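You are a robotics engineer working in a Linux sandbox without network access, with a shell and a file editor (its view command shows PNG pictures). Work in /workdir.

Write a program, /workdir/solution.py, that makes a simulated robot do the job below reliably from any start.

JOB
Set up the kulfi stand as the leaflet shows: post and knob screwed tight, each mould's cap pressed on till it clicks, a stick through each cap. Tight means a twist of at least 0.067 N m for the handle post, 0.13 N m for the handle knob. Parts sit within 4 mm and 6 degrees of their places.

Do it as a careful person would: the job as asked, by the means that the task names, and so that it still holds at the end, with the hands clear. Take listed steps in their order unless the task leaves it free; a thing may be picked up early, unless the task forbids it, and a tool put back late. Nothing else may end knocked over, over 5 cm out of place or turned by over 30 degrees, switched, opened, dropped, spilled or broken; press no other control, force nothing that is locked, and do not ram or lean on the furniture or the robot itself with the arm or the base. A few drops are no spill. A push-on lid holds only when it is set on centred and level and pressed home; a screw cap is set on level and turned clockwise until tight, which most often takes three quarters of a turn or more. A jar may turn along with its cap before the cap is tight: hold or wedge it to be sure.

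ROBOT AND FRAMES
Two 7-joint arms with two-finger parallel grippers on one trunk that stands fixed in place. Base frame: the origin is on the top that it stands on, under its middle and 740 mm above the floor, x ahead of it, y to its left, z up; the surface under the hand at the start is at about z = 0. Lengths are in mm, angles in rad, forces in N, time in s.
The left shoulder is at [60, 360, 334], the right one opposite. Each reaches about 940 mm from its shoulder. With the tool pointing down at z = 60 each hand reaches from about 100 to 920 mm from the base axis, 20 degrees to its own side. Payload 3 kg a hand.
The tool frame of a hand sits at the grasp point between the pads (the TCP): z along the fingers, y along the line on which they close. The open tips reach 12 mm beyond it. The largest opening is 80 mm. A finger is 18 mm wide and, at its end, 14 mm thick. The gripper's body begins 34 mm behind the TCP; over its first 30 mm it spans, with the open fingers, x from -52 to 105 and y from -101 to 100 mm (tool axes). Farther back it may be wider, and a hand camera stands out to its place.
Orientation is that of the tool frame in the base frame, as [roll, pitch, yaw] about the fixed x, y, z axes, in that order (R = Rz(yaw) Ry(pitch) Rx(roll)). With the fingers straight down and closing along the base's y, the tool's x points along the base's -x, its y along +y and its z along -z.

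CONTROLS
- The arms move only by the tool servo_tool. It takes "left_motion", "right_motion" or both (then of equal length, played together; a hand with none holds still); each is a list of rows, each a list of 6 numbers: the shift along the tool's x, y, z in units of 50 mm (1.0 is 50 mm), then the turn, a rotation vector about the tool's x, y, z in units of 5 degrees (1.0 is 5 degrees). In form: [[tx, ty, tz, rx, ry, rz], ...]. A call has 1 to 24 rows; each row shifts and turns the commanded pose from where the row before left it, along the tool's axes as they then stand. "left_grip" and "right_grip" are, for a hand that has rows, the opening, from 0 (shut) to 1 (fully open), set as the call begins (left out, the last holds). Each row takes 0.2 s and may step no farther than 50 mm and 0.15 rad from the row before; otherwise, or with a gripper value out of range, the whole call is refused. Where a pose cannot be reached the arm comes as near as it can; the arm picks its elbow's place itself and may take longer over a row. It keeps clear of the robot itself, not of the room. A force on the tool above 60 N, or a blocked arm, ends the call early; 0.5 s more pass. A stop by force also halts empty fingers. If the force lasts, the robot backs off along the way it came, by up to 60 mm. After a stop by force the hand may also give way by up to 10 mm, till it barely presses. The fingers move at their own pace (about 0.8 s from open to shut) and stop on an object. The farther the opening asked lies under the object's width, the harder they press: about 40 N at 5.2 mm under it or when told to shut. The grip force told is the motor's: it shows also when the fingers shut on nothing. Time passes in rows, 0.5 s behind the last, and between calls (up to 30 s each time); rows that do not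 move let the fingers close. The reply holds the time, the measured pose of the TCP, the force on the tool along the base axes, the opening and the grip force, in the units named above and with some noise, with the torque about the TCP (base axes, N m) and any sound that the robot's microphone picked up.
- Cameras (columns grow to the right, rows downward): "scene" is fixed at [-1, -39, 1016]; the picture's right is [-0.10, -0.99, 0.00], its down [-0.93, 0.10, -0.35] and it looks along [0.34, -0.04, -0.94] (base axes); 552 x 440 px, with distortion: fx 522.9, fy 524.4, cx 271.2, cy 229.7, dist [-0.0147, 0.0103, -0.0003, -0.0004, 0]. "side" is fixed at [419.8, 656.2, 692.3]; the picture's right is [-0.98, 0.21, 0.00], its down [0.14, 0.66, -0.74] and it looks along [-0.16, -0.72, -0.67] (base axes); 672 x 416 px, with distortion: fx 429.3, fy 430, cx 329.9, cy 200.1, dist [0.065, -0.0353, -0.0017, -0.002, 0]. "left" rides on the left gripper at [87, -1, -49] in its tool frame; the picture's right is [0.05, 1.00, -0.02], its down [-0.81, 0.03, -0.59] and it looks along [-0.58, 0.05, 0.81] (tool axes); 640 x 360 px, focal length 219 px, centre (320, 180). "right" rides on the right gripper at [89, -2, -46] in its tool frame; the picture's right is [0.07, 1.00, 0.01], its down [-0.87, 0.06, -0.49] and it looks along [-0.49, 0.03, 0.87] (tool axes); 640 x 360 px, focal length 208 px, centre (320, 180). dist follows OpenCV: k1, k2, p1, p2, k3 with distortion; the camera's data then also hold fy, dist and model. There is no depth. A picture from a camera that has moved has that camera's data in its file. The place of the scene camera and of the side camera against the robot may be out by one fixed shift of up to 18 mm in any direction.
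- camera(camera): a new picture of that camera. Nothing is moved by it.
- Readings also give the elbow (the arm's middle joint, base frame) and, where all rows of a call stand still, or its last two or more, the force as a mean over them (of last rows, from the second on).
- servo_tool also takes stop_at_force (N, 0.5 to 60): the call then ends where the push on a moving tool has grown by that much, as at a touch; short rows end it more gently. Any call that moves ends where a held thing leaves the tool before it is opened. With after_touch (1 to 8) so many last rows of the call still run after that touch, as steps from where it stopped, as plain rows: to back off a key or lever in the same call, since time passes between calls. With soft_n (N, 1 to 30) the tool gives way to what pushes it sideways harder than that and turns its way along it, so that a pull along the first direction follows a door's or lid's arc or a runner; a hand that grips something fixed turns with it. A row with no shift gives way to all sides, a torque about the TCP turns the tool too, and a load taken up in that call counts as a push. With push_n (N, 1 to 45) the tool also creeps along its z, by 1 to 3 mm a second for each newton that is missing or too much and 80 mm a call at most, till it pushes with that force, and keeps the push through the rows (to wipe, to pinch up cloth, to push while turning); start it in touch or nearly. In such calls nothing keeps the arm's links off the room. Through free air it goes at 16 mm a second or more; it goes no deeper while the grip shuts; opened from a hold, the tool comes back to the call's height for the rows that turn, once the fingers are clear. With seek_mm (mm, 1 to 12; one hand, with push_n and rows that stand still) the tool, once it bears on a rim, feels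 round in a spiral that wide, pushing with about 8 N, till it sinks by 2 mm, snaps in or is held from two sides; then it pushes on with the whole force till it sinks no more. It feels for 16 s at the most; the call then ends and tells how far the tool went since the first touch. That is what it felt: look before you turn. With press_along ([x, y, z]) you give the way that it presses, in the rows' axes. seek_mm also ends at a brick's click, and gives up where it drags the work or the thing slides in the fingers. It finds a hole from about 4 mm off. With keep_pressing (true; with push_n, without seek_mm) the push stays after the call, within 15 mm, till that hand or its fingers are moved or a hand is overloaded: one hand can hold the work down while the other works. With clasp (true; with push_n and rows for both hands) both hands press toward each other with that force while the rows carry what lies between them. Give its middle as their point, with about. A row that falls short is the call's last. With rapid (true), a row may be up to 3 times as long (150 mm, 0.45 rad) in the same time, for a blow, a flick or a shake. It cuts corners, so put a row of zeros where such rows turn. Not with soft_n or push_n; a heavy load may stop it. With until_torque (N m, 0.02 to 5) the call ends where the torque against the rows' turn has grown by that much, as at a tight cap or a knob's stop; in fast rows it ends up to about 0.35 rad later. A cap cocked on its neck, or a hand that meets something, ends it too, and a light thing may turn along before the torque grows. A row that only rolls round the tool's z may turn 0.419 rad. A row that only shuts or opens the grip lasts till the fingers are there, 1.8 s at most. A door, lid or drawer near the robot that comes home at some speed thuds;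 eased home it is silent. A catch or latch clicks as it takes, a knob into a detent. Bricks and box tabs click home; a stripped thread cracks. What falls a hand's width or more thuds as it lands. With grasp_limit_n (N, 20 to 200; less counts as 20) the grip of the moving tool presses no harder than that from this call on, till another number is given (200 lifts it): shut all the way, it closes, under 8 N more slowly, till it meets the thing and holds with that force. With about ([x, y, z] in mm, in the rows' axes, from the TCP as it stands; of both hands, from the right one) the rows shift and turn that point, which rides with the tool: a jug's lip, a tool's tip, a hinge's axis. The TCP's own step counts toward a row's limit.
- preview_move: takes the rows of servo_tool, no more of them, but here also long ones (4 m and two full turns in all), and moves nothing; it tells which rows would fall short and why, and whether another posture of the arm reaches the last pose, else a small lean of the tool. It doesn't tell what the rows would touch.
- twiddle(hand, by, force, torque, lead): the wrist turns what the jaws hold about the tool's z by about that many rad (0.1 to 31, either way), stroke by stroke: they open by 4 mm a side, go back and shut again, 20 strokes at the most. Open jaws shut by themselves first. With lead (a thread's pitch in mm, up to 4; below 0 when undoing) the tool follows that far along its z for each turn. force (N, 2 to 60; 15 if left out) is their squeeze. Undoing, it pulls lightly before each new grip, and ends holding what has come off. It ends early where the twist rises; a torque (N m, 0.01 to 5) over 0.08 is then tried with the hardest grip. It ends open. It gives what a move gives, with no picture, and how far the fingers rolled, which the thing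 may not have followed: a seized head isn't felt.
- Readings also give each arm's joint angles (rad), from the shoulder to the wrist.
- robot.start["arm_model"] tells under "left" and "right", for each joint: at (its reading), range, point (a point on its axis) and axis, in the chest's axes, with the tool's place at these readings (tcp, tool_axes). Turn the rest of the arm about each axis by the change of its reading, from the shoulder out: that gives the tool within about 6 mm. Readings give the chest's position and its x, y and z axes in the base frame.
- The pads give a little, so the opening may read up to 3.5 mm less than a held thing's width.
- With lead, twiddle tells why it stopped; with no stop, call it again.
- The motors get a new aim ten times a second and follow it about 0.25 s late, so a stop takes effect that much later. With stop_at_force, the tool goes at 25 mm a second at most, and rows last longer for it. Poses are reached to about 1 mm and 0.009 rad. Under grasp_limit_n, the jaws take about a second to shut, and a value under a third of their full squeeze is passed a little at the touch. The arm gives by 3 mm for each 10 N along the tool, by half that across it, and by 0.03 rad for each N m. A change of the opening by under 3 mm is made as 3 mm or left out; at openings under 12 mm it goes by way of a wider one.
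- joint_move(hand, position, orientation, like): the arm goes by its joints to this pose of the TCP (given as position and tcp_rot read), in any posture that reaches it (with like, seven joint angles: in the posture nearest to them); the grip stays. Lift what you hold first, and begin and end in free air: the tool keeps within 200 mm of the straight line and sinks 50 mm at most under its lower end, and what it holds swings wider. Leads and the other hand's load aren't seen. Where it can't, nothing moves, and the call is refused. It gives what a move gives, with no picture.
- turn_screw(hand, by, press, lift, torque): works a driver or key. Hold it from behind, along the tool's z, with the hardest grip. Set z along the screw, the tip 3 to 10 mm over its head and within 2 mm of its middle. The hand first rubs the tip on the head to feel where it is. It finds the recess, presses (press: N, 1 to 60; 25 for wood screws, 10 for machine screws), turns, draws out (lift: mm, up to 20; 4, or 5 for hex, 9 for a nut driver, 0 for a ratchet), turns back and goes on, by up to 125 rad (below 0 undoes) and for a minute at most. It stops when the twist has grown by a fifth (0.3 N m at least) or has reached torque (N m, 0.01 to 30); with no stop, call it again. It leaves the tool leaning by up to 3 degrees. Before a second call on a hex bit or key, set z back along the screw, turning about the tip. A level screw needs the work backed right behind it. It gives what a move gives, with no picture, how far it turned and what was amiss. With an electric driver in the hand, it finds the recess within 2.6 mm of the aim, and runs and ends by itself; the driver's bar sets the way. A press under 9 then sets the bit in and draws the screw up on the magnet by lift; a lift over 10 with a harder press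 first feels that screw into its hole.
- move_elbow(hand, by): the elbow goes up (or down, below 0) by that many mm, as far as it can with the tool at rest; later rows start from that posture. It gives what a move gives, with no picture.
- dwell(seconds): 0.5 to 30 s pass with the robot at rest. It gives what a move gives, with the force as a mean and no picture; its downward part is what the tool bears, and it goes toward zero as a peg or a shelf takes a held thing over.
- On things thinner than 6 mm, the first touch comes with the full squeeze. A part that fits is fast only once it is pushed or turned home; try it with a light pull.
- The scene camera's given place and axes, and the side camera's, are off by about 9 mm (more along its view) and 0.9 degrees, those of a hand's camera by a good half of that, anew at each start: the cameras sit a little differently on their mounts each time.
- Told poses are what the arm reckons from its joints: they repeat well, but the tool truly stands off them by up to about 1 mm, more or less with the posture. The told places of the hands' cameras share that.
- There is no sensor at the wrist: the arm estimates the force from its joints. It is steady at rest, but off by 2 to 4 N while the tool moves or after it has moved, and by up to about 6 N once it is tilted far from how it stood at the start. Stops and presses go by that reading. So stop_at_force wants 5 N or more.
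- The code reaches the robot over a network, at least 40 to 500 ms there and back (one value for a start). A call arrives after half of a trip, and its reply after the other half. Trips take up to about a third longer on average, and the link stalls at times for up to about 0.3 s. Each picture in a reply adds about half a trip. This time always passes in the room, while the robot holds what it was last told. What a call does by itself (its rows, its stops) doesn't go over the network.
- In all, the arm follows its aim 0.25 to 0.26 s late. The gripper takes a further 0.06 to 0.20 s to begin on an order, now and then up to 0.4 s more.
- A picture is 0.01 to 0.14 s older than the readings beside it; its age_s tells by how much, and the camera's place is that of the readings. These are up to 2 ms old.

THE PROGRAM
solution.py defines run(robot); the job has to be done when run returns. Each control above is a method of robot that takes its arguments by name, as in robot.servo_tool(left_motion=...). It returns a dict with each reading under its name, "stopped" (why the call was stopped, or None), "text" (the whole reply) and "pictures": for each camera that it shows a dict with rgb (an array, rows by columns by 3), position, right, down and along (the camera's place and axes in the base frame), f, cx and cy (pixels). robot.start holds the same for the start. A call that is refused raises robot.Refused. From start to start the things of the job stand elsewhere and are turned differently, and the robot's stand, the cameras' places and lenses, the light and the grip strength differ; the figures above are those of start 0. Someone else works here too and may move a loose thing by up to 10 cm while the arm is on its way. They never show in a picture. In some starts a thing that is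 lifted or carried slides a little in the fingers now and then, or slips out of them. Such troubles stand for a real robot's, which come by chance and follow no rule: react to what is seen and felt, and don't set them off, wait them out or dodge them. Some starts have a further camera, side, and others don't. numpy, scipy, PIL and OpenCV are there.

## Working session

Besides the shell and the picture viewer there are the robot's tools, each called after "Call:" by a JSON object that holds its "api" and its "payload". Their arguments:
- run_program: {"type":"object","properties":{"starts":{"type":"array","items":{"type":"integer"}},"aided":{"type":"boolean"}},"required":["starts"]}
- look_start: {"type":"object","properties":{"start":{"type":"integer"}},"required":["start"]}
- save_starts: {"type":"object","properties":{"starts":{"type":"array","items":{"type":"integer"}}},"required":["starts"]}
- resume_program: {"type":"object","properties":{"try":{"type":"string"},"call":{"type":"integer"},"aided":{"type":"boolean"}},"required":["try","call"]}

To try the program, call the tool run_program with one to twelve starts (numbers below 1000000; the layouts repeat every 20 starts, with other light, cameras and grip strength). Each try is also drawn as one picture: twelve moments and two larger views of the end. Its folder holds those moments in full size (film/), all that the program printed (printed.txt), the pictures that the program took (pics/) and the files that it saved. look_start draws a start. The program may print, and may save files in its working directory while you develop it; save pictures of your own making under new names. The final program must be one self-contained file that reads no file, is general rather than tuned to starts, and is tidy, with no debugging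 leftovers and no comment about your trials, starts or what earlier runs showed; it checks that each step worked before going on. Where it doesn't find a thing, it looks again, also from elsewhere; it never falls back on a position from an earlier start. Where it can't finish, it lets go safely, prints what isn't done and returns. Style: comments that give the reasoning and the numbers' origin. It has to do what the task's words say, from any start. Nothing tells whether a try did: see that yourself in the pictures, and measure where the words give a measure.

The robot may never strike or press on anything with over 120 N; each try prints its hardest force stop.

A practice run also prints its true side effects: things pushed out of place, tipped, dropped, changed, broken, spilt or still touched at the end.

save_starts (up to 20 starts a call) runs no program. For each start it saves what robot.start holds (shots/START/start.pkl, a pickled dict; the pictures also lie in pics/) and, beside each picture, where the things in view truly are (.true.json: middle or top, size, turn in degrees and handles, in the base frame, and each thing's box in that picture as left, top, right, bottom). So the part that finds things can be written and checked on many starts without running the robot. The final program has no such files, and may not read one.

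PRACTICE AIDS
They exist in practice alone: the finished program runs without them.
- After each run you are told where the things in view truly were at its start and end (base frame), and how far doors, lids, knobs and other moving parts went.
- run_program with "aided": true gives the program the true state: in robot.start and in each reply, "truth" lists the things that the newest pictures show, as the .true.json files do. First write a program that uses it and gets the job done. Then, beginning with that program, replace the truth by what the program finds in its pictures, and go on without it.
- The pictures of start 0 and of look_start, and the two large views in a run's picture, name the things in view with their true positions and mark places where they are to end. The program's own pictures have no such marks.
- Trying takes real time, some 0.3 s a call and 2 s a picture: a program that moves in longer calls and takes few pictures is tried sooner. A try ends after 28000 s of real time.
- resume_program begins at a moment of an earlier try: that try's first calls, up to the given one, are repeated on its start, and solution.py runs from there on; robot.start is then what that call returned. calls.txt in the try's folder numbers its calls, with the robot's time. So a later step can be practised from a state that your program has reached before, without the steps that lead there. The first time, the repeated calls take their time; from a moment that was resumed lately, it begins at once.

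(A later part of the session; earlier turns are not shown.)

```bash
cd /workdir && sed -n 290,330p dev/p1_motion.py && sed -n 1,440p dev/p3_job.py
```

```text
        things = [column for column in columns if span(column[:3] - self.base) > 60]
        return (gap_to_columns(middles[:, LINKS], things) - radii[LINKS]).min(1)

    def crowding(self, joints):
        """By how much the arm is too near the rest of the robot for joint_move, which asks far more
        room than rows do: 60 from the mast, 85 from the other arm, 105 from the bases."""
        middles, radii = self.balls(joints)
        own, other = (gap_to_columns(middles, [[*arm.base[:2], 72, 420]]) - radii for arm in (self, self.other))
        gaps = [(gap_to_mast(middles) - radii).min(1) - 60, self.gap_to_other(joints) - 85,
                own[:, HAND].min(1) - 105, other.min(1) - 105]
        return -np.minimum(gaps, 0).sum(0)

    def to_limit(self, joints, margins=0.015):
        return (np.minimum(joints - self.limits[:, 0], self.limits[:, 1] - joints) - margins).min(1)

    def eased(self, poses):
        """The poses, each moved from or toward the arm's base as far as joints and room require."""
        offsets = np.arange(-140, 260, 10)
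        tries = shifted(np.repeat(poses[:, None], len(offsets), 1), unit(self.bearing(poses))[:, None] * offsets[:, None])
        slack = self.upright(tries.reshape(-1, 5))[1].reshape(tries.shape[:2])
        # Higher up, the hand also has to stay off its own shoulder.
        slack = np.minimum(slack, span(tries[..., :3] - self.base) - np.minimum(60 + tries[..., 2], 220))
        return tries[np.arange(len(poses)), np.argmin(np.abs(offsets) - 5 * np.minimum(slack, 0), 1)]

    def hover(self, pose, lift):
        """A pose over this one; near an arm's base it also has to draw back the way the wrist leans."""
        back = np.copysign(0.4 * lift, pose[4]) * unit(pose[3])
        poses = shifted(np.tile(pose, (4, 1)), np.arange(4)[:, None] * back, up=lift)
        slacks = [self.upright(poses)[1] + 3, *(span(poses[:, :3] - arm.base) - 155 for arm in (self, self.other))]
        return poses[np.argmax(np.clip(slacks, -40, 0).sum(0))]

    def follow(self, joints, poses):
        """These joint angles and those at each of the poses; None if one is out of reach."""
        postures = [joints]
        for pose in poses:
            ahead, reached = self.solve(postures[-1][None], pose[None])
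            if not reached[0] or self.to_limit(ahead)[0] < 0:
                return None
            postures.append(ahead[0])
        return np.array(postures)



# ---- the job -------------------------------------------------------------------------------

# Heights at the kit's middle size. `grip`: of the TCP over the part's foot; `side_grips`: the same
# for a fallen part. `entry` and `home`: of its foot over the counter, where it can first touch the
# stand and where it belongs. `lean` is the one preferred; it takes the hand's body away from the knob.
Handling = namedtuple("Handling", "count grip side_grips entry home lean")
HANDLING = {POST: Handling(1, 66, (66, 45), 67, 56, 0.0), KNOB: Handling(1, 21, (17,), 142, 132, 0.0),
            MOULD: Handling(6, 82, (78,), 56, 8.5, 0.45), CAP: Handling(6, 13, (4,), 93.5, 85, 0.45),
            STICK: Handling(6, 120, (118, 100, 82, 48, 30, 12), 103, 12.3, 0.3)}
Grasp = namedtuple("Grasp", "cost placings posture pose")  # with no posture, the arm is upright
TIGHT = {POST: 0.067, KNOB: 0.13}   # N m, from the task
LOOSE_FIT = {POST: 5.5, KNOB: 3.0}  # how far they slip over their studs before the thread takes
# Where to try a hole, as (ahead, aside) of the aim. A stick finds it from 2 off, and can swing
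# between the pads. A mould taken from the side lies flat on one pad, which puts its foot 10 aside.
PROBES = {STICK: ((0, 0), (3, 0), (-3, 0), (0, 3), (0, -3), (6, 0), (-6, 0), (9, 0), (-9, 0)),
          MOULD: ((0, 0), (0, 9), (0, -9), (9, 0), (-9, 0))}
SLIDE = 30                          # the most that a stick can slide in the fingers and still be held
BOARD = 8                           # thickness of the boards that most parts stand on
LEANS = (-0.55, -0.45, -0.3, -0.15, 0.0, 0.1, 0.2, 0.3, 0.45, 0.6, 0.7, 0.8, 0.9, 1.0, 1.15)
YAWS = np.radians(np.arange(0, 360, 2.5))
ASKEW = np.linspace(-0.7, 0.7, 7)   # yaws from a fallen part's axis at which it can be gripped
UTMOST = -1.1, 1.7                  # leans at which a fallen part can be held upright
EYE, SIGHT = np.array([88, 0, -47]), 0.45  # a hand's camera, and the angle from the tool's z of its picture's upper middle
ROLLS = np.linspace(-2.7, 2.7, 15)  # of the forearm, for parts in tight places
# Views (turn from the arm's bearing, lean, distance) so unlike that they show how a camera sits.
CALIBRATION_VIEWS = ((0, 0.6, 210), (1.3, 0.25, 210), (0, 0, 220), (-1.3, 0.35, 210), (-2.5, 0.25, 210), (-1, 0.45, 290))


class Job:
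    def __init__(self, robot):
        self.robot, self.room = robot, Room()
        self.arms = self.left, self.right = Arm(robot, "left", self.room), Arm(robot, "right", self.room)
        self.left.other, self.right.other = self.right, self.left
        self.working, self.scale = self.left, np.ones(1)
        self.stand = Part(STAND, np.zeros(3), self.scale)
        self.loose = []    # parts seen on the counter
        self.fitted = {}   # parts on the stand, by (kind, seat)
        self.plans = {}    # placings already worked out
        self.failures = [] # (arm, rolled, place) of attempts to take a part that have failed
        self.searched = {} # how many parts of a kind were missing after the last full search
        self.fruitless = 0 # full searches in a row that found no part to go on with
        self.bumps = []    # columns where the fingers met something that the pictures didn't show
        self.tried = []    # poses chosen for the part at hand; another attempt keeps away from them
        self.mishaps = {}  # where a part of a kind was last lost
        self.placed = None # (arm, seat, pose) of a part that has been set down but not checked yet
        self.undone = [f"{kind.name} {number + 1}" if handling.count > 1 else kind.name
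                       for kind, handling in HANDLING.items() for number in range(handling.count)]

    @property
    def counter(self):
        return self.stand.position[2]

    def level(self, height):
        return self.counter + self.scale[0] * height

    def free_seats(self, kind):
        return [seat for seat in range(HANDLING[kind].count) if (kind, seat) not in self.fitted]

    def travel_height(self, arm):
        """Hand and load pass 15 over the knob, which at 157 is the highest thing of the kit."""
        hanging = np.linalg.norm(arm.held.place[:3]) + SLIDE / 2 if arm.held else 0
        leans = [arm.pose[4]] + ([np.clip(upright_lean(arm.held), *UTMOST)] if arm.held else [])
        return self.level(157) + max(hanging, 18, *(droop(lean)[1] for lean in leans)) + 15

    def obstacles(self, but=None):
        parts = [part for part in (self.stand, *self.loose, *self.fitted.values()) if part is not but]
        # An arm's base is a pillar on a wider foot that reaches back; a cloth lies in the corner.
        fixed = [[arm.base[0] - back, arm.base[1], *size] for arm in self.arms for back, *size in ((0, 76, 400), (45, 95, 160))]
        fixed += MAST + [[*self.room.place(330, -460)[:2], 100, 60]]
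        return [column for part in parts for column in part.columns()] + fixed + self.bumps

    # ---- looking ---------------------------------------------------------------------------

    def use(self, arm, point):
        """Makes way for this arm to work at the point, once the stand is found and with it the walls."""
        if self.stand.likeness:
            self.working = arm.other
            self.park(arm.other, point)
        self.working = arm

    def park(self, arm, point):
        """Takes the whole arm 460 from the stand and the point; nearer, the robot keeps the other hand off them."""
        def distance(poses):
            return sum(np.min([span(arm.base + share * (poses[..., :3] - arm.base) - place) + 150 * (1 - share)
                               for share in (0.33, 0.66, 1)], 0).clip(max=460) for place in (self.stand.position, point))
        poses = np.array([[*(arm.base + reach * unit(yaw))[:2], 300, yaw, 0.2] for reach in range(240, 600, 50)
                          for yaw in arm.side * np.arange(-0.6, 1.3, 0.2)])
        poses = poses[arm.upright(poses)[1] > 0]
        if distance(arm.pose) < distance(poses).max() - 25:
            self.reach_any(arm, poses[np.argsort(0.02 * span(poses - arm.pose) - distance(poses))])

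    def reach_any(self, arm, poses):
        """Goes to the first of the poses that it can; if none will do from here, from the open."""
        for again in (False, True) if len(poses) else ():
            if again:
                arm.cornered = True
                self.get_clear(arm)
            for pose, in spaced([(pose,) for pose in poses], 45):
                try:
                    return arm.travel(pose, self.travel_height(arm), None if arm.held else 80)
                except NoWay:
                    continue
        raise NoWay(f"the {arm.name} arm has no way there")

    def view(self, arm):
        """A picture in which the load, if there is one, is measured and then blanked out."""
        view, part = arm.view(), arm.held
        if part:
            if part.kind in (MOULD, CAP) and not part.fallen:
                # Between the pads it can slide along x and z and swing about y.
                fit([view], [part], [(part.place, [2, 0.5, 2, 0.005, 0.03, 0.005])], (10, 4, 2))
            view.hide(part.rims(2))
        return view

    def look(self, arm, point, eye, earlier=(), turns=(-1.6, -0.8, 0, 0.8, 1.6), leans=(0, 0.3, 0.55)):
        """A picture with the point in its upper middle, clear of the fingers, from as near the
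        wanted `eye` as the arm can go and not from where `earlier` ones were taken; or None."""
        self.use(arm, point)
        eyes = grid(eye, 240, 30)
        poses = np.concatenate([np.c_[eyes, arm.bearing(eyes) + arm.side * turn, np.full(len(eyes), lean)]
                                for turn in turns for lean in leans])
        axes = tool_axes(poses)
        poses[:, :3] -= axes @ EYE
        poses[:, 2] = np.maximum(poses[:, 2], self.travel_height(arm))
        eyes = poses[:, :3] + axes @ EYE
        x, y, z = np.einsum("ni,nij->jn", point - eyes, axes)
        down, aside = np.arctan2(-x, z) - SIGHT, y / np.hypot(x, z)
        costs = span(eyes - eye) + 500 * down ** 2 + 100 * aside ** 2
        costs += 15 * np.abs(poses[:, 3] - arm.bearing(poses)) + 10 * np.abs(poses[:, 3] - arm.pose[3])
        for view in earlier:
            costs += 3 * np.maximum(80 - span(eyes - view.eye), 0)
        order = np.argsort(costs)
        # Behind the gap between its base and the mast, an arm has no room to turn round.
        poses = poses[order[((np.abs(down) < 0.35) & (np.abs(aside) < 0.7) & (arm.side * arm.bearing(poses) > -1.65))[order]]]
        try:
            self.reach_any(arm, poses[arm.upright(poses)[1] > 3])
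        except NoWay:
            return None
        return self.view(arm)

    def look_round(self, arm, point, eyes=((-80, 75), (-80, -75), (45, 0))):
        """The eyes lie ahead and left of the point. Sticks stand in a row from left to right,
        and would hide each other from an eye in line with it."""
        views = []
        for ahead, left in eyes:
            view = self.look(arm, point, point * [1, 1, 0] + self.room.axes @ [ahead, left, 290], views)
            views += [view] if view else []
        return views

    def find_stand(self):
        """A wide search ahead of the robot, and a second picture from above what it has found. The
        left hand does it: the right arm starts near the side wall, whose place isn't known yet."""
        start = self.robot.start["pictures"]
        yaw = counter_heading([View(start[name], np.zeros(6)) for name in ("scene", "left", "right")])
        self.room.anchor(np.array([260.0, 0, 0]), yaw)
        for left in (0, 200, -200):
            seen = Part(STAND, [290, left, -5], self.scale)
            for reach, step, turns, sizes in ((240, 4, 8, 5), (45, 3, 12, 6)):
                view = self.look(self.left, seen.position + 50 * UP, seen.position + 280 * UP) or self.left.view()
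                seen = find_empty_stand(view, grid(seen.position, reach, step), np.arange(turns) * np.pi / 3 / turns,
                                        np.linspace(0.9, 1.1, sizes), 0.85 * step)
            if seen.likeness > STAND.least and self.room.gap(seen.position) > 0:
                self.stand.place[:], self.scale[:], self.stand.likeness = seen.place, seen.scale, seen.likeness
                return self.room.anchor(seen.position * [1, 1, 0], yaw)
        raise Trouble("the stand was not found")

    def calibrate(self, arm):
        """A hand's camera sits some 5 mm and half a degree off its told place. Things that stand
        still must stay put whichever way the hand is turned, and that gives the correction."""
        stand, mount_spread = self.stand, [6, 6, 6, 0.01, 0.01, 0.01]
        arm.mount[:] = 0
        hub, views, matches = stand.at(50 * UP), [], []
        for turn, lean, distance in CALIBRATION_VIEWS:
            back = -tool_axes(np.array([0, 0, 0, arm.bearing(hub) + arm.side * turn, lean - SIGHT]))[:, 2]
            view = self.look(arm, hub, hub + distance * back, turns=[turn], leans=[lean])
            seen = view and find_empty_stand(view, grid(stand.position, 32, 2), stand.place[5] + np.linspace(-0.06, 0.06, 4),
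                                             self.scale + np.linspace(-0.06, 0.06, 7), 2)
            if seen and seen.likeness > 0.7 * STAND.least:
                fit([view], [seen], [(seen.place, [3, 3, 10, 0, 0, 0.03])], (3, 2))
                views.append(view)
                matches.append(match(view, seen, 2)._replace(part=stand))
        if len(views) < 4:
            raise Trouble("the stand shows in too few pictures")
        free = [(arm.mount, mount_spread), (stand.place, [20, 20, 10, 0, 0, 0.1]), (self.scale, 0.05)]
        adjust(matches, [(array, array.copy(), spread) for array, spread in free], 2)
        if max(np.median(np.abs(misfit(found))) for found in matches) > 2:
            raise Trouble("the pictures of the stand don't agree")
        # Highlights wander on the stand; the plain edges of moulds and caps make it exact.
        side = self.room.place(0, arm.side * 240) + self.counter * UP
        more = views + self.look_round(arm, side, ((-90, 95), (-90, -95), (80, 0)))
        self.note(more, side, 480, (MOULD, CAP))
        marks, self.loose = self.loose, []
        fit(more, marks if len(marks) > 3 else marks + [stand], [(arm.mount, mount_spread)]
            + [(part.place, [5, 5, 5, 0.05 * (part.kind is CAP), 0.05 * (part.kind is CAP), 0]) for part in marks], (3, 2, 2))
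        fit(views, [stand], free[1:], (4, 2, 2))

    def get_bearings(self):
        self.find_stand()
        self.calibrate(self.right)
        self.calibrate(self.left)

    def wanted(self, kind):
        """How many parts of this kind should still be on the counter."""
        return len(self.free_seats(kind)) - sum(arm.held.kind is kind for arm in self.arms if arm.held)

    def ground(self, middle, reach, step, heights):
        """Places where a part may stand. The leaflet shows printed parts, and the robot has round
        things of its own, so these are left out."""
        feet = grid([*middle[:2], self.counter], reach, step, heights)
        taken = [self.stand.columns()[0]] + [[*arm.base[:2], 85, 400] for arm in self.arms]
        return feet[(self.room.gap(feet) > 0) & (gap_to_columns(feet, taken) > 0)]

    def note(self, views, middle, reach, kinds=tuple(HANDLING)):
        """Renews what is known of the loose parts round this place."""
        for kind in kinds:
            # A stick only stands in a socket on its board.
            feet = self.ground(middle, reach, 2.5, (BOARD,) if kind is STICK else (0, BOARD))
            self.renew(kind, spot(views, kind, self.scale, feet) if self.wanted(kind) else [], views)

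    def renew(self, kind, parts, views):
        """A poorer sighting doesn't replace a better one, and only a good look shows that a part is gone."""
        for old in (part for part in self.loose if part.kind is kind):
            same = [new for new in parts if span(new.middle - old.middle) < 12 + 0.3 * kind.height * (old.fallen and new.fallen)]
            if same and same[0].likeness > (0.85 if same[0].fallen == old.fallen else 1) * old.likeness:
                continue
            if in_sight(views, old) < 1.9 or still_there(views, old):
                parts = [part for part in parts if part not in same] + [old]
        parts.sort(key=lambda part: -part.likeness)
        self.loose = [part for part in self.loose if part.kind is not kind] + parts[:self.wanted(kind)]

    def note_fallen(self, kind, views, middle, reach):
        """Looks for a part that has fallen: on the counter, the boards, the stand's base, rings or moulds."""
        on_stand = grid(self.stand.position, 90, 3.5, self.scale[0] * np.array([7, 54, 90, 97]))
        ground = np.r_[self.ground(middle, reach, 2.5, (0, BOARD)), on_stand[span(on_stand - middle) < reach]]
        # A stick never comes to rest on its end, nor a cap on its side.
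        parts = spot(views, kind, self.scale, ground) if kind is not STICK else []
        parts += [spot_fallen(views, kind, self.scale, ground)] if kind is not CAP else []
        known = [part for part in (*self.loose, *self.fitted.values()) if part.kind is kind and not part.fallen and kind is not KNOB]
        for part in parts:
            # What lies far from where the part was lost is more likely to be something else.
            part.likeness -= span(part.middle - self.mishaps.get(kind, part.middle)) / 3000
        parts = [part for part in parts if part.likeness > part.look.least
                 and all(np.linalg.norm(part.middle - other.middle) > 15 for other in known)]
        best = sorted(parts, key=lambda part: -part.likeness)[:1]
        self.renew(kind, best[:], views)
        return best

    def survey(self, arm, middle):
        views = self.look_round(arm, middle)
        if len(views) < 2:
            views += self.look_round(arm.other, middle)
        if len(views) < 2:
            raise Trouble("neither hand can look there")
        self.note(views, middle, 230)
        return views

    def search(self, kind):
        """Looks over the counter, patch by patch, till all parts of this kind are plainly seen. A part
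        that the last search left missing waits till no other is to be had."""
        def missing():
            return self.wanted(kind) - sum(part.kind is kind and part.likeness > part.look.least + 0.1 for part in self.loose)

        def survey(middle):
            return self.survey(self.left if (middle - self.room.origin) @ self.room.axes[:, 1] > 0 else self.right, middle)

        side = -1 if kind in (CAP, STICK) else 1
        patches = [self.room.place(ahead, side * left) + UP * kind.height / 2 for left in (250, 420, 60, -250, -420)
                   for ahead in ((-40, -190, 110) if kind in TIGHT else (110, -40, -190))]
        if kind in self.mishaps:
            patches = sorted([self.mishaps[kind], *patches], key=lambda patch: span(patch - self.mishaps[kind]))
        to_be_had = any(part.kind is kind and len(self.failed_at(part)) < 4 for part in self.loose)
        for middle in patches:
            if missing() <= to_be_had * self.searched.get(kind, 0) or self.fruitless == 3:
                return
            try:
                views = survey(middle := middle + 40 * self.fruitless * unit(2 * self.fruitless))
                if missing() and (kind in self.mishaps or kind in self.searched):
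                    for part in self.note_fallen(kind, views, middle, 200):
                        self.note_fallen(kind, survey(part.middle), part.middle, 60)
            except Trouble:
                self.recover()
        self.searched[kind] = missing()
        self.fruitless = 0 if any(part.kind is kind for part in self.loose) else self.fruitless + 1

    def marks(self):
        """What shows of the stand and of the parts on it."""
        tops = [self.fitted.get((CAP, seat)) or self.fitted.get((MOULD, seat)) for seat in range(6)]
        tops = [part for part in tops if part]
        return tops if len(tops) > 2 else tops + [self.stand]

    def track_stand(self, views):
        """Finds the stand anew, and tells how far its seats have moved."""
        stand, before, place = self.stand, self.stand.at(SEATS), self.stand.place.copy()
        shown = [mark for mark in self.marks() if in_sight(views, mark) > 0.6]
        for marks, reach, step, turns in ((shown if len(shown) > 1 else self.marks(), 4, 2, range(-30, 30, 2)),
                                          (self.marks(), 130, 3.5, range(-44, 45, 4))):
            if views and align(views, stand, marks, grid(place[:3], reach, step), place[5] + np.radians(turns)) > 1:
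                fit(views, self.marks(), [(stand.place, [3, 3, 0, 0, 0, 0.05])], (4, 2, 2))
                return span(stand.at(SEATS) - before).max()
        stand.place[:] = place
        raise Trouble("the stand is not to be seen")

    def inspect(self, arm, eyes=((-10, 55), (-10, -55))):
        views = self.look_round(arm, self.stand.at(70 * UP), eyes)
        self.track_stand(views)
        return views

    # ---- planning --------------------------------------------------------------------------

    def seat_foot(self, kind, seat):
        """Where the part's foot belongs, in the stand's axes: on the axis of what it goes onto."""
        under = self.fitted.get(({CAP: MOULD, STICK: CAP}.get(kind), seat))
        middle = under.place if under else self.scale * SEATS[seat] * (kind is MOULD)
        return np.array([*middle[:2], self.scale[0] * HANDLING[kind].home])

    def stances(self, arm, point, lean, opening, columns, lift, sweep=0.0, yaws=YAWS[::3]):
        """Poses at the point, of all these yaws that the arm and the things around allow, and their costs."""
        turns = np.sort((wrap(yaws - arm.bearing(point)) + [[-2 * np.pi], [0], [2 * np.pi]]).ravel())
        turns = turns[np.abs(turns) < 3.7]
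        poses = np.array([[*point, arm.bearing(point) + turn, lean] for turn in turns])
        joints, slack = arm.upright(poses)
        good = (slack > 0) & (arm.gap_to_things(joints, columns) > 0)
        for moved in (shifted(poses, up=lift / 2), shifted(poses, up=lift), shifted(poses, turn=-sweep)):
            if good.any() and (moved != poses).any():
                good[good] = arm.upright(moved[good])[1] > 0
        poses, turns, joints = poses[good], turns[good], joints[good]
        gaps = clearance(poses, opening, columns)
        costs = self.risk(poses, gaps) + 0.5 * np.abs(turns - sweep / 2) + 3 * joints[:, 4] ** 2
        return poses[gaps > 0], costs[gaps > 0]

    def rolled_stances(self, arm, point, lean, opening, columns, yaws):
        """The same with the forearm rolled, which is only worth it where all else is awkward; and their joint angles."""
        poses = np.array([[*point, yaw, lean] for yaw in yaws])
        gaps = clearance(poses, opening, columns)
        poses, gaps = (np.repeat(values[gaps > 0], len(ROLLS), 0) for values in (poses, gaps))
        if not len(poses):
            return poses, gaps, []
        joints, slack = arm.rolled(poses, np.resize(ROLLS, len(poses)))
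        poses, good = arm.on_lap(poses, joints), (slack > 0) & (arm.gap_to_things(joints, columns) > 15)
        return poses[good], (self.risk(poses, gaps) + 30 - np.minimum(slack, 20) / 2)[good], joints[good]

    def risk(self, poses, gaps):
        """Room for the hand counts, up to 9 mm of it, and so does being like a pose that has failed."""
        alike = [np.abs((poses - pose) / [20, 20, 40, 0.4, 0.12]).max(1) < 1 for pose in self.tried]
        return 0.5 * np.maximum(9 - gaps, 0) ** 2 + 8 * sum(alike)

    def can_reach(self, arm, pose, lift, opening, columns):
        hover = arm.hover(pose, lift)
        for route in arm.ways_to(hover, self.travel_height(arm)):
            way = np.r_[route, line(hover, pose, 12)]
            if not keeps_clear(way, opening, columns):
                break
            if arm.may_follow(way):
                return True
            if arm.may_follow(route):
                break
        return False

    def placings(self, arm, kind, lean):
        """(cost, seat, pose) for setting such a part on the stand, the cheapest first."""
        key = arm, kind, lean, len(self.loose), len(self.fitted), len(self.tried), self.stand.place.tobytes()
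        if key in self.plans:
            return self.plans[key]
        options, width = [], self.scale[0] * kind.width
        for seat in self.free_seats(kind):
            foot = self.stand.position + self.stand.axes @ self.seat_foot(kind, seat)
            poses, costs = self.stances(arm, foot + self.grip_height(kind, lean) * UP, lean, release_opening(width),
                                        self.obstacles(), self.level(165) - foot[2], 0.9 * (kind in TIGHT))
            options += [(cost, seat, pose) for cost, pose in zip(costs, poses)]
        self.plans[key] = cheapest_first(options)
        return self.plans[key]

    def choose_seat(self, arm, kind, options):
        """Of the seats that are fairly easy to serve, the one nearest the arm's base comes first:
        it leaves the fewest stances, and its neighbours would take some of those away."""
        def urgency(option):
            return option[0] + 0.08 * span(option[2][:3] - arm.base)
        for _, seat, pose in spaced(sorted(options, key=urgency)):
            if self.can_reach(arm, pose, 30, release_opening(self.scale[0] * kind.width), self.obstacles()):
                return seat, pose
        return None

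    def highest_grip(self, kind, lean):
        """The fingertips have to reach 7 down the part's wall."""
        return self.scale[0] * kind.high - 7 + 12 * np.cos(lean) + 9 * abs(np.sin(lean))

    def grip_height(self, kind, lean):
        """A tall part is held more surely up to 10 deeper, as far as the hand's body stays 9 over its
        top. The fingertips always stay 2 over the part's foot, and the rest of the hand 4."""
        grip, top = self.scale[0] * HANDLING[kind].grip, self.scale[0] * kind.height
        deep = np.clip(top + 9 + droop(lean)[1], grip - 10, grip)
        return max(grip if kind in (KNOB, CAP) else deep, *(droop(lean) + [2, 4]))

    def holds_on(self, part, rolled):
        """The places to grip the part, as (TCP, lean, yaws, lean that then holds it upright, cost)."""
        kind, axis = part.kind, part.axes[:, 2]
        for lean in LEANS:
            if part.fallen:
                # The wrist leans along its axis, one way or the other; jaws that are askew turn it as they shut.
                for grip, way in product(HANDLING[kind].side_grips, (1, -1)):
                    point = part.at(grip * UP)
                    point[2] = max(point[2], max(part.rims()[:, 2].min(), self.counter) + 3 + droop(lean)[0])
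                    from_top = kind.height - grip
                    upright = wrap(lean - way * np.arccos(axis[2]))
                    if kind is STICK and grip < from_top:
                        from_top, upright = grip, wrap(upright + np.pi)
                    if point[2] - droop(lean)[1] > self.counter + BOARD + 3:
                        yield point, lean, heading(way * axis) + ASKEW, upright, 0.15 * from_top + 25 * abs(upright - 0.3)
            elif self.grip_height(kind, lean) < self.highest_grip(kind, lean):
                # Low parts lie between tall ones, so their yaws are tried finely.
                yaws = YAWS[::2 if rolled else 1 if kind in (KNOB, CAP) else 3]
                yield part.position + self.grip_height(kind, lean) * axis, lean, yaws, lean, 6 * abs(lean - HANDLING[kind].lean)

    def grasps(self, arm, part, columns, rolled, views=()):
        """Unlike ways to take the part, the cheapest first."""
        options, opening = [], grasp_opening(part)
        for point, lean, yaws, upright, extra in self.holds_on(part, rolled):
            if rolled:
                poses, costs, postures = self.rolled_stances(arm, point, lean, opening, columns, yaws)
            else:
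                # Tall parts have to come straight up out of their sockets.
                poses, costs = self.stances(arm, point, lean, opening, columns, 0 if is_low(part) else 28, yaws=yaws)
                postures = [None] * len(poses)
            if len(poses):
                placings = None if needs_righting(part, upright) else self.placings(arm, part.kind, round(upright, 2))
                costs += extra + 80 * np.abs(tool_axes(poses)[:, :, 1] @ part.axes[:, 2])
                costs += 0.7 * placings[0][0] if placings else 45 + 25 * (placings is None)
                if is_low(part) and views:
                    costs += 25 * darkness_beside(views, part, poses)
                options += [Grasp(cost, placings, posture, pose) for cost, posture, pose in zip(costs, postures, poses)]
        return spaced(cheapest_first(options))

    def failed_at(self, part):
        return [(arm, rolled) for arm, rolled, place in self.failures if span(place - part.middle) < 8]

    def choose_part(self, kind):
        """The arm, whether it rolls its forearm, and the part. The most awkward part goes first, while
        there are seats to choose from; one that has failed goes last."""
```

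```bash
cd /workdir && sed -n 441,800p dev/p3_job.py
```

```text
        choices = []
        for part in (part for part in self.loose if part.kind is kind):
            failed = self.failed_at(part)
            near = min(self.arms, key=lambda arm: span(part.position - arm.base) + 150 * (arm is not self.working))
            ways, columns = [], self.obstacles(but=part)
            # The far arm and rolled postures are only worked out where all before them cost over `worth`.
            for arm, rolled, extra, worth in ((near, False, 0, 0), (near.other, False, 8, 20),
                                              (near, True, 0, 28), (near.other, True, 0, 28)):
                if all(way[0] > worth for way in ways):
                    ways += [(grasp.cost + extra + 12 * failed.count((arm, rolled)), arm, rolled)
                             for grasp in self.grasps(arm, part, columns, rolled)[:1]]
            if ways:
                cost, arm, rolled = cheapest_first(ways)[0]
                choices.append((100 * (len(failed) // 2) + 5 * (arm is not self.working) - cost, arm, rolled, part))
        if not choices:
            raise Trouble(f"no {kind.name} was found that a hand can get at")
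        return cheapest_first(choices)[0][1:]

    def way_in(self, arm, grasp, part, columns):
        """For a rolled posture: the pose in the open to start from, the joint angles to swing through,
        and the poses from there to just over the part. () for an upright one; None if there is no way."""
        opening, lift = grasp_opening(part), hover_height(part, grasp.pose)
        if grasp.posture is None:
            return () if self.can_reach(arm, grasp.pose, lift, opening, columns) else None
        hover = arm.hover(grasp.pose, lift)
        postures = arm.follow(grasp.posture, line(grasp.pose, hover, 10))
        if postures is None or not keeps_clear([hover, grasp.pose], opening, columns):
            return None
        poses, joints = arm.retreat(postures[-1], hover, arm.free_space(postures[-1], self.obstacles(), opening))
        # With each attempt that fails, a tighter swing is worth asking for.
        if arm.crowding(joints[None])[0] > 10 * len(self.failed_at(part)) or \
                any("no clear posture" in arm.objection(pose[None]) for pose in (grasp.pose, *poses[:10:3])):
            return None
        found = arm.way_out(joints, arm.free_space(joints, self.obstacles(), opening), self.travel_height(arm))
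        if found and self.can_reach(arm, found[1], 0, opening, columns):
            return found[1], found[0][::-1], poses[::-1]
        return None

    def sockets(self, views, middle, reach):
        """Columns for the boards' empty holders."""
        feet = grid([*middle[:2], self.level(BOARD)], reach, 2.5)
        return [socket.columns()[0] for kind in SOCKETS for socket in spot(views, kind, self.scale, feet)]

    def choose_grasp(self, arm, rolled, part, views):
        """The best pose to take the part that also suits a free seat, and the way in; or None."""
        columns, unfit = self.obstacles(but=part), set()
        if is_low(part):
            # A dark knob looks like a socket itself.
            columns += [socket for socket in self.sockets(views, part.middle, 140 + 60 * part.fallen)
                        if span(socket[:3] - part.middle) > part.width / 2 + 3]
        for grasp in self.grasps(arm, part, columns, rolled, views):
            if id(grasp.placings) not in unfit and (way := self.way_in(arm, grasp, part, columns)) is not None:
                if grasp.placings is None or self.choose_seat(arm, part.kind, grasp.placings):
                    return grasp.pose, way
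                unfit.add(id(grasp.placings))
        if not unfit:
            self.failures += self.failures[-1:] * 2
            raise Trouble(f"the {arm.name} hand can't get at a {part.kind.name} that way")
        return None

    # ---- handling --------------------------------------------------------------------------

    def nearest(self, kind, point):
        parts = [part for part in self.loose if part.kind is kind and span(part.middle - point) < 60]
        if not parts:
            raise Trouble(f"a {kind.name} is no longer where it was")
        return min(parts, key=lambda part: span(part.middle - point))

    def take(self, kind):
        """Picks up a part of this kind, once the tall things that stand round it are known."""
        self.search(STICK if kind in (CAP, STICK) else MOULD)
        self.search(kind)
        arm, rolled, part = self.choose_part(kind)
        self.failures.append((arm, rolled, part.middle))
        views = self.survey(arm, part.middle)
        if part.fallen or kind is KNOB and kind in self.mishaps:
            self.note_fallen(kind, views, part.middle, 60)
        part = self.nearest(kind, part.middle)
        self.use(arm, part.position)
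        pose, way = self.choose_grasp(arm, rolled, part, views) or self.turn_stand(arm, kind)
        self.tried.append(pose)
        expected, hover = part.middle, arm.hover(pose, hover_height(part, pose))
        arm.travel(way[0] if way else hover, self.travel_height(arm), grasp_opening(part))
        if way:
            if not (arm.swing(way[1]) and arm.may_follow(np.r_[way[2], line(hover, pose, 10)], np.pi)):
                raise NoWay(f"the {arm.name} arm can't roll its forearm there")
            arm.play(way[2])

        # A last look from just above it: someone may have moved it while the hand was on its way.
        # If a new survey has found it in the same place again, it only shows badly from here.
        view = arm.view()
        if still_there([view], part):
            refine(views + [view], part)
        elif len(self.failed_at(part)) < 2:
            raise Trouble(f"a {kind.name} is no longer where it was")
        pose, hover = shifted([pose, hover], part.middle - expected)
        arm.settle(hover)
        self.seize(arm, part, pose)
        arm.move(hover if is_low(part) else shifted(arm.pose, up=28), 12)
        return arm

    def seize(self, arm, part, pose):
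        """Comes down to the pose and grips the part."""
        kind = part.kind
        # A finger may land on the board beside a part; 2.5 of its wall are still enough for a grip.
        short = min(BOARD, part.position[2] + self.highest_grip(kind, pose[4]) + 4.5 - pose[2])
        way = np.r_[line(arm.aim, pose, 6), [pose]]
        if part.fallen:
            short = min(BOARD, part.width / 2)
        if part.fallen and kind is STICK:
            # It is so thin that the fingertips have to go down till they touch what it lies on.
            way = line(arm.aim, shifted(pose, up=-7), 2)
        if arm.feel(way) and arm.pose[2] > pose[2] + short:
            self.bumps += [[*(arm.position + side * arm.axes[:, 1] * (arm.opening / 2 + 7))[:2], 7, arm.pose[2] - 8]
                           for side in (-1, 1)]
            raise Trouble(f"the hand met something beside a {kind.name}")
        arm.grip(0)
        if not holds(arm, part.width):
            raise Trouble(f"the grip missed a {kind.name}")
        self.loose.remove(part)
        if kind is STICK and (arm.position - part.middle) @ part.axes[:, 2] < 0:
            part = part.reversed()
        arm.held, arm.source, self.bumps = part.held_by(arm), arm.pose, []
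        # The flat pads centre the part between them and square it to their faces.
        foot, axis = arm.held.place[:3], arm.held.rest_axes[:, 2]
        arm.held.rest_axes = tool_axes(np.array([0, 0, 0, 0, upright_lean(arm.held)])).T
        foot[:] = (foot + foot @ axis * (arm.held.rest_axes[:, 2] - axis)) * [1, 0, 1]

    def get_clear(self, arm):
        arm.break_out(self.obstacles(), self.travel_height(arm))
        arm.rise(self.travel_height(arm))

    def bring(self, arm, again):
        """Carries the load to just over a free seat; returns the seat and the pose that seats it."""
        part, kind = arm.held, arm.held.kind
        self.get_clear(arm)
        # A hand that leans far sees too little of the stand as it comes down, so it looks first;
        # a mould that is held from the side would hide it even then.
        look_first = again or part.fallen or not -0.25 < upright_lean(part) < 0.75
        if look_first:
            self.inspect(arm.other if part.fallen and kind is MOULD else arm)
        self.use(arm, self.stand.position)
        seat, pose = self.choose_seat(arm, kind, self.placings(arm, kind, upright_lean(part))) or self.turn_stand(arm, kind)
        self.tried.append(pose)

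        def seated():
            home = np.array([0, 0, 0, pose[3], upright_lean(part)])
            foot = self.stand.position + self.stand.axes @ self.seat_foot(kind, seat)
            return shifted(home, foot - tool_axes(home) @ part.place[:3])

        def check():
            view, known = self.view(arm), self.stand.place.copy()
            if not look_first and self.track_stand([view]) > (7 if self.stand in self.marks() else 3):
                raise Trouble("the stand has been moved")
            if self.stand in self.marks():
                # One slanting picture of the bare, shiny stand is worth less than two from above.
                self.stand.place[:] = known

        high = shifted(seated(), up=self.level(163) - self.level(HANDLING[kind].home))
        arm.travel(high, self.travel_height(arm))
        arm.straighten()
        check()
        over = self.scale[0] * (HANDLING[kind].entry - HANDLING[kind].home)
        over += (SLIDE - 4) * (kind is STICK)
        arm.move(shifted(seated(), up=over + 14), 25, rest=1)
        check()
        arm.settle(shifted(seated(), up=over + 8))
        return seat, seated()

    def lower(self, arm, home, beyond):
        """Goes down till something bears, the last 6 mm slowly; tells how far over `home` that was."""
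        slow = shifted(home, up=6)
        way = line(slow, shifted(home, up=-beyond), 2)
        if not arm.feel(np.r_[line(arm.aim, slow, 5), way] if arm.aim[2] > slow[2] else way):
            raise Trouble("the hand met nothing where the stand should be")
        return arm.pose[2] - home[2]

    def let_go(self, arm):
        """Opens only a little, for the neighbours stand close, and draws straight up."""
        arm.grip(release_opening(max(arm.opening, arm.held.width if arm.held else 0)))
        arm.held = None
        arm.move(shifted(arm.pose, up=45), 15)

    def put_back(self, arm):
        """Sets the load, if there is one, back where it came from."""
        if arm.held:
            self.use(arm, arm.source[:3])
            arm.travel(arm.hover(arm.source, 30 + SLIDE), self.travel_height(arm))
            arm.settle(shifted(arm.source, up=28))
            arm.feel(line(arm.aim, shifted(arm.source, up=-3), 5))
            self.loose.append(arm.held.held_by(None))
            self.let_go(arm)

    def set_upright(self, arm):
        """Stands a badly held part on a bare place, from where it can be taken like any other."""
        part, middle = arm.held, self.room.place(-20, 190 * arm.side)
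        self.get_clear(arm)
        self.search(MOULD)
        self.search(STICK)
        views = self.survey(arm, middle)
        self.use(arm, middle)
        columns = self.obstacles() + self.sockets(views, middle, 300)
        feet = self.ground(middle, 230, 15, (0,))
        feet = feet[is_bare(views, feet) & (gap_to_columns(feet, columns) > 40)]
        feet = feet[np.argsort(-gap_to_columns(feet, columns))]
        # A low part rights itself from a slant. A tall one would topple; it is rather laid down as it was.
        upright = upright_lean(part)
        leans = [np.clip(upright, -0.55, most) for most in (UTMOST[1], 1.3, 1.0)] if part.kind in (KNOB, CAP) else \
            [upright] * int(UTMOST[0] < upright < UTMOST[1]) + [arm.source[4]]
        for lean in leans[::-1] if part.kind is KNOB else leans:
            depth = -((part.rims() - arm.position) @ arm.axes @ tool_axes(np.array([0, 0, 0, 0, lean]))[2]).min()
            height = max(depth, *(droop(lean) + [0, 3]))
            options = [option for foot in feet[::len(feet) // 20 + 1] for option in zip(
                *self.stances(arm, foot + height * UP, lean, part.width + 20, columns, 45)[::-1])]
            for _, pose in spaced(cheapest_first(options)):
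                if self.can_reach(arm, pose, 45, part.width + 20, columns):
                    self.tried.append(pose)
                    arm.travel(shifted(pose, up=45), self.travel_height(arm))
                    arm.feel(line(arm.aim, shifted(pose, up=-6), 3))
                    self.mishaps[part.kind], self.placed = pose[:3] * [1, 1, 0], None
                    arm.grip(part.width + 20)
                    return self.let_go(arm)
        raise Trouble(f"there is no bare place for a {part.kind.name}")

    def start_thread(self, arm, home):
        """Slips post or knob over its stud and gives it a first turn, so that it stays there."""
        kind = arm.held.kind
        stud_top = self.scale[0] * (HANDLING[kind].entry - HANDLING[kind].home)
        slipped = shifted(home, up=stud_top - self.scale[0] * LOOSE_FIT[kind])
        enough, heights = 0.6 * LOOSE_FIT[kind], []
        sideways = tool_axes(home)[:, 1]
        for shift in [0, 5 * sideways, 0, *(2 * unit(np.arange(6) * np.pi / 3))]:
            if heights:
                arm.move(shifted(arm.pose, up=10))
                arm.settle(shifted(slipped, shift, up=arm.pose[2] - slipped[2]))
            heights.append(self.lower(arm, shifted(slipped, shift), 16))
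            # If it has slid in the fingers, a touch beside the hole tells where the stud's top is.
            if heights[-1] < (LOOSE_FIT[kind] if len(heights) < 3 else heights[1]) - enough:
                arm.move(shifted(arm.pose, up=-2, turn=-0.9), turn=0.08, pressing=True)
                arm.move(shifted(arm.aim, up=2))
                return self.let_go(arm)
        raise Trouble(f"the {kind.name} did not find its stud")

    def press_home(self, arm):
        """Pushes on till the cap clicks, which may take 42 N. Each mm of the arm's give adds about
        3 N; it also gives to the side, which the aim makes up for."""
        touch, rest = arm.pose, arm.push
        while arm.push - rest < 46 and touch[2] - arm.aim[2] < 24:
            step = 4 if arm.push - rest < 30 else 2
            arm.move(shifted(arm.aim, (touch - arm.pose)[:3] * [1, 1, 0], up=-step), 2, rest=2, pressing=True)
            if "snap" in arm.heard:
                break
        arm.move(shifted(touch, up=min(arm.pose[2] - touch[2], 0)), 4)

    def set_cap(self, arm, home):
        if self.lower(arm, home, 14) > 7:
            raise Trouble("a cap met the mould's rim")
        self.press_home(arm)
        self.let_go(arm)

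    def click_cap(self, arm, cap, home):
        """A cap that was too stiff for the pads' friction, or slid out of them, hasn't clicked yet;
        the shut fingertips then push on its boss."""
        boss = np.array([*cap.at(CAP.height * UP) + droop(home[4])[0] * UP, *home[3:]])
        for _ in range(2):
            if "snap" not in arm.heard:
                arm.travel(shifted(boss, up=30), self.travel_height(arm), 0)
                arm.settle(shifted(boss, up=20))
                self.lower(arm, boss, 10)
                self.press_home(arm)
                arm.move(shifted(boss, up=30), 8)
        if "snap" not in arm.heard:
            print("A cap was pressed with over 42 N, but no click was heard.")

    def insert(self, arm, home):
        """Lowers a mould or stick into its hole; where it meets the rim, it is tried round about.
        Once it is half way in, it sinks the rest of the way by itself."""
        kind = arm.held.kind
        entry = self.scale[0] * (HANDLING[kind].entry - HANDLING[kind].home)
        end = max(-3, self.level(HANDLING[kind].entry) + droop(home[4])[0] + 2 - home[2])
        for ahead, aside in PROBES[kind]:
            pose = shifted(home, ahead * unit(home[3]) + aside * tool_axes(home)[:, 1])
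            if ahead or aside:
                arm.move(shifted(arm.pose, up=12))
                arm.settle(shifted(pose, up=arm.pose[2] - pose[2]))
            inside = shifted(pose, up=min(entry - 6, arm.pose[2] - pose[2]))
            deep = shifted(pose if kind is STICK else home, up=end)
            arm.feel(np.r_[line(arm.aim, inside, 2.5), line(inside, deep, 5)])
            if arm.pose[2] < home[2] + entry / 2:
                return self.let_go(arm)
        raise Trouble(f"a {kind.name} did not go in")

    def place(self, kind):
        """Takes a part of this kind, unless a hand still holds one, and sets it on the stand."""
        holder = next((arm for arm in self.arms if arm.held), None)
        arm = holder or self.take(kind)
        if needs_righting(arm.held, upright_lean(arm.held)) or arm.held.misses == 2:
            self.set_upright(arm)
            raise Trouble(f"a {kind.name} has to be taken anew")
        seat, home = self.bring(arm, bool(holder))
        self.placed, arm.heard = (arm, seat, home), ""
        arm.held.misses += 1
        if kind in TIGHT:
            self.start_thread(arm, home)
        elif kind is CAP:
            self.set_cap(arm, home)
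        else:
            self.insert(arm, home)

    def confirm(self, kind, arm, seat):
        """Sees that the part sits where it belongs; unless that is plain, from other sides as well."""
        foot = self.seat_foot(kind, seat)
        for eyes, least in ((((-10, 55), (-10, -55)), 0.55), (((70, 40), (-80, 0), (50, -60)), 0.6 * kind.least)):
            part = self.fitted[kind, seat] = Part(STICK_END if kind is STICK else kind, foot, self.scale, self.stand)
            views = self.inspect(arm, eyes)
            if kind in TIGHT:
                return self.tighten(kind)
            refine(views, part, 2)
            if part.likeness > least and np.linalg.norm(part.place[:3] - foot) < 6:
                return True
        return False

    def add(self, kind):
        """Puts one more part of this kind on the stand; a new attempt goes on where the last one ended."""
        if not self.placed or self.placed[0].held:
            self.place(kind)
        arm, seat, home = self.placed
        if not self.confirm(kind, arm, seat):
            del self.fitted[kind, seat]
            self.mishaps[kind], self.placed = self.stand.position, None
            raise Trouble(f"a {kind.name} is not in its place")
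        if kind is CAP:
            self.click_cap(arm, self.fitted[kind, seat], home)
        self.tried, self.placed = [], None
        self.undone.pop(0)

    # ---- screwing --------------------------------------------------------------------------

    def over_handle(self, kind):
        """Brings a free hand, open and upright, round post or knob. Returns the arm, the pose from
        which it can turn farthest clockwise, and how far that is."""
        for arm in sorted((arm for arm in self.arms if not arm.held), key=lambda arm: arm is not self.working):
            point = self.stand.at(UP * (HANDLING[kind].home + HANDLING[kind].grip + 2))
            yaws = self.stances(arm, point, 0.0, 50, self.obstacles(self.fitted[kind, 0]), 60)[0][:, 3]
            yaws = max(np.split(yaws, np.flatnonzero(np.diff(yaws) > 0.2) + 1), key=len)[1:-1]
            if len(yaws) < 12:
                continue
            if arm is not self.working:
                self.inspect(arm)
            pose = np.array([*self.stand.position[:2], point[2], yaws[-1], 0])
            arm.travel(shifted(pose, up=50), self.travel_height(arm), self.scale[0] * kind.width + 16)
            arm.settle(shifted(pose, up=45))
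            if arm.feel(np.r_[line(arm.aim, pose, 6), [pose]]):
                raise Trouble(f"the fingers met the {kind.name}")
            for stroke in np.arange(min(yaws[-1] - yaws[0], 4.7), 0.6, -0.6):
                if not arm.objection(line(pose, shifted(pose, up=-8, turn=-stroke), turn=0.2)):
                    arm.settle(pose, pressing=False)
                    arm.aim, arm.aim_axes = pose, tool_axes(pose)
                    return arm, pose, stroke
            arm.move(shifted(pose, up=50))
```

```bash
cd /workdir && sed -n 801,991p dev/p3_job.py
```

```text
        raise NoWay(f"no hand can turn the {kind.name}")

    def tighten(self, kind):
        """Screws the part down in strokes; False if it isn't on its stud. Left alone the stand spins
        along at under 0.1 N m, so the hand also presses it on the counter: 6 mm of the arm's give
        are 15 N, which hold about 0.4 N m. That it slips beyond this spares the thread."""
        arm, pose, stroke = self.over_handle(kind)
        width, depth, turned = self.scale[0] * kind.width, 6, 0.0

        def turn(by, pace, **stop):
            """One stroke. The twist read after letting go is the reading's own offset."""
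            arm.grip(0, pressing=True)
            if not holds(arm, width):
                raise Trouble(f"the grip missed the {kind.name}")
            arm.move(shifted(pose, up=-depth), 4, pressing=True)
            stopped = arm.move(shifted(pose, up=-depth, turn=-by), turn=pace, pressing=True, **stop)
            twist, yaw = arm.twist, arm.aim[3]
            arm.move(shifted(arm.aim, up=pose[2] - arm.aim[2]), 8, pressing=True)
            arm.grip(width + 12, pressing=True)
            twist -= arm.twist
            arm.move(np.array([*pose[:3], yaw, 0]), pressing=True)
            arm.move(pose, turn=0.38, pressing=True)
            return stopped, twist, pose[3] - yaw

        def is_tight():
            """Short, slow strokes. One twist is read to about 0.07 N m, so each has to exceed what is
            asked, and together they have to do so by four times that."""
            excess = 0.0
            while excess < 0.3:
                over = turn(0.3, 0.03)[1] - TIGHT[kind]
                if over < 0.02:
                    return False
                excess += over
            return True

        arm.grip(0, pressing=True)
        if arm.opening < width / 2:
            return False
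        # Either thread takes about seven turns at the most.
        while turned < 12 * 2 * np.pi:
            stopped, twist, by = turn(stroke, 0.2, until_torque=0.3)
            turned += max(by, 2)
            if stopped or twist > 0.15:
                if is_tight():
                    arm.move(shifted(pose, up=50))
                    self.inspect(arm)
                    return True
                depth = min(depth + 1.5, 12)
            if abs(arm.joints[2]) > 0.8:
                # The elbow has crept sideways with the strokes.
                arm.move(shifted(pose, up=50))
                self.get_clear(arm)
                arm, pose, stroke = self.over_handle(kind)
        raise Trouble(f"the {kind.name} does not get tight")

    def turn_stand(self, server, kind):
        """Turns the stand by its knob till a free seat is on that arm's outer side, where every
        lean suits it, and ends the attempt. Clockwise keeps the knob tight."""
        if kind not in TIGHT:
            seats = heading(self.stand.at(SEATS[self.free_seats(kind)]) - self.stand.position)
            angle = np.min((seats - server.bearing(self.stand.position) - 1.2 * server.side - 0.5) % (2 * np.pi)) + 0.5
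            try:
                arm, pose, stroke = self.over_handle(KNOB)
            except NoWay:
                self.put_back(server)
                arm, pose, stroke = self.over_handle(KNOB)
            turned = shifted(pose, turn=-min(stroke, angle))
            arm.grip(0, pressing=True)
            arm.move(turned, turn=0.1, rest=1, pressing=True)
            self.stand.place[5] += turned[3] - pose[3]
            self.let_go(arm)
            self.inspect(arm)
        raise Trouble("no free seat was within reach")

    # ---- the whole -------------------------------------------------------------------------

    def recover(self):
        """Gets the working hand up into free air, with its load if it still has it."""
        arm = self.working
        arm.relax()
        if arm.held and not holds(arm, arm.held.width):
            self.mishaps[arm.held.kind], arm.held = arm.position * [1, 1, 0], None
        if not arm.held and arm.squeeze > 5:
            arm.grip(release_opening(arm.opening))
        self.get_clear(arm)

    def persist(self, step, *arguments, attempts=10):
        """Tries the step till it works; False if it doesn't."""
        for attempt in range(attempts):
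            try:
                if attempt:
                    self.recover()
                step(*arguments)
                return True
            except (Trouble, self.robot.Refused) as trouble:
                print(f"Setback: {trouble}")
                self.working.cornered |= isinstance(trouble, NoWay)
        return False

    def assemble(self):
        """The leaflet's steps in its order."""
        return self.persist(self.get_bearings, attempts=4) and \
            all(self.persist(self.add, kind) for kind, handling in HANDLING.items() for _ in range(handling.count))

    def withdraw(self):
        """Takes the hands away, empty."""
        for arm in self.arms:
            self.put_back(arm)
        self.park(self.working, self.stand.position)


def grasp_opening(part):
    """The jaws pass 6 from each side; round a fallen part they need room to be askew."""
    return min(1.3 * part.width + 23, 80) if part.fallen else part.width + 12


def release_opening(width):
    """Under 12 mm the gripper opens by way of a wider opening."""
    return max(width + 6, 14)


def is_low(part):
    return part.fallen or part.kind in (KNOB, CAP)


def needs_righting(part, upright):
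    """Only moulds and sticks go in so easily that a grip from the side will do."""
    return part.fallen and not (part.kind in (MOULD, STICK) and UTMOST[0] < upright < UTMOST[1])


def hover_height(part, pose):
    """How far over the grasping pose the fingertips are 10 clear of the part, and of any sockets
    that it may have fallen between."""
    return np.max(part.columns(), 0)[3] - pose[2] + 22 + part.fallen * max(36 - part.width, 0)


def holds(arm, width):
    """The pads give by up to 3.5, and a mould is narrower below its rim."""
    return 0.85 * width - 3.5 < arm.opening < width + 3


def still_there(views, part):
    return likeness(views, part, grid(part.position, 2, 1)).max() > 0.7 * part.look.least


def upright_lean(held):
    """The lean at which the hand holds this load upright."""
    axis = held.holder.axes.T @ held.axes[:, 2]
    return np.arctan2(axis[0], -axis[2])


def spaced(options, apart=20, most=24):
    """The first options (..., pose) that aren't nearly the same as one before them."""
    kept = []
    for option in options:
        if all(np.abs((option[-1] - other[-1]) / [apart, apart, apart, 0.2, 0.05]).max() > 1 for other in kept):
            kept.append(option)
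            if len(kept) == most:
                break
    return kept


def colours_at(views, points):
    """Mean colours of points on the ground; masked where no picture shows them."""
    return np.ma.masked_invalid([view.colour(view.pixels(points)) for view in views]).mean(0)


def is_bare(views, feet):
    """Whether all within 45 of each place is of one colour, as far as the wood's grain allows."""
    colours = colours_at(views, feet[:, None] + grid(0, 45, 7.5))
    return (colours.min(1) / colours.max(1)).min(1).filled(0) * (colours.count((1, 2)) == colours[0].size) > 0.65


def darkness_beside(views, part, poses):
    """How much darker than the rest of its surroundings it is where the fingers would come down.
    What is in their way down there is dark: the edge of a board or base plate, an empty socket."""
    def ground(yaws):
        patch = np.array([[x, y * (part.width / 2 + out)] for x in (-12, 0, 12) for y in (-1, 1) for out in (7, 15, 22)])
        middle = np.array([*poses[0, :2], part.rims()[:, 2].min()])
        colours = colours_at(views, middle + patch[:, :1] * unit(yaws)[:, None] + patch[:, 1:] * unit(yaws + np.pi / 2)[:, None])
        return colours.filled(colours.mean())
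    pale = np.percentile(ground(np.arange(12) * np.pi / 12), 75, axis=(0, 1))
    return np.clip(2.5 * (0.85 - (ground(poses[:, 3]) / pale).min(-1)), 0, 1).mean(1)


def run(robot):
    job = Job(robot)
    if not job.assemble():
        print("Not done:", ", ".join(job.undone))
        job.persist(job.recover, attempts=2)
    job.persist(job.withdraw, attempts=3)
```

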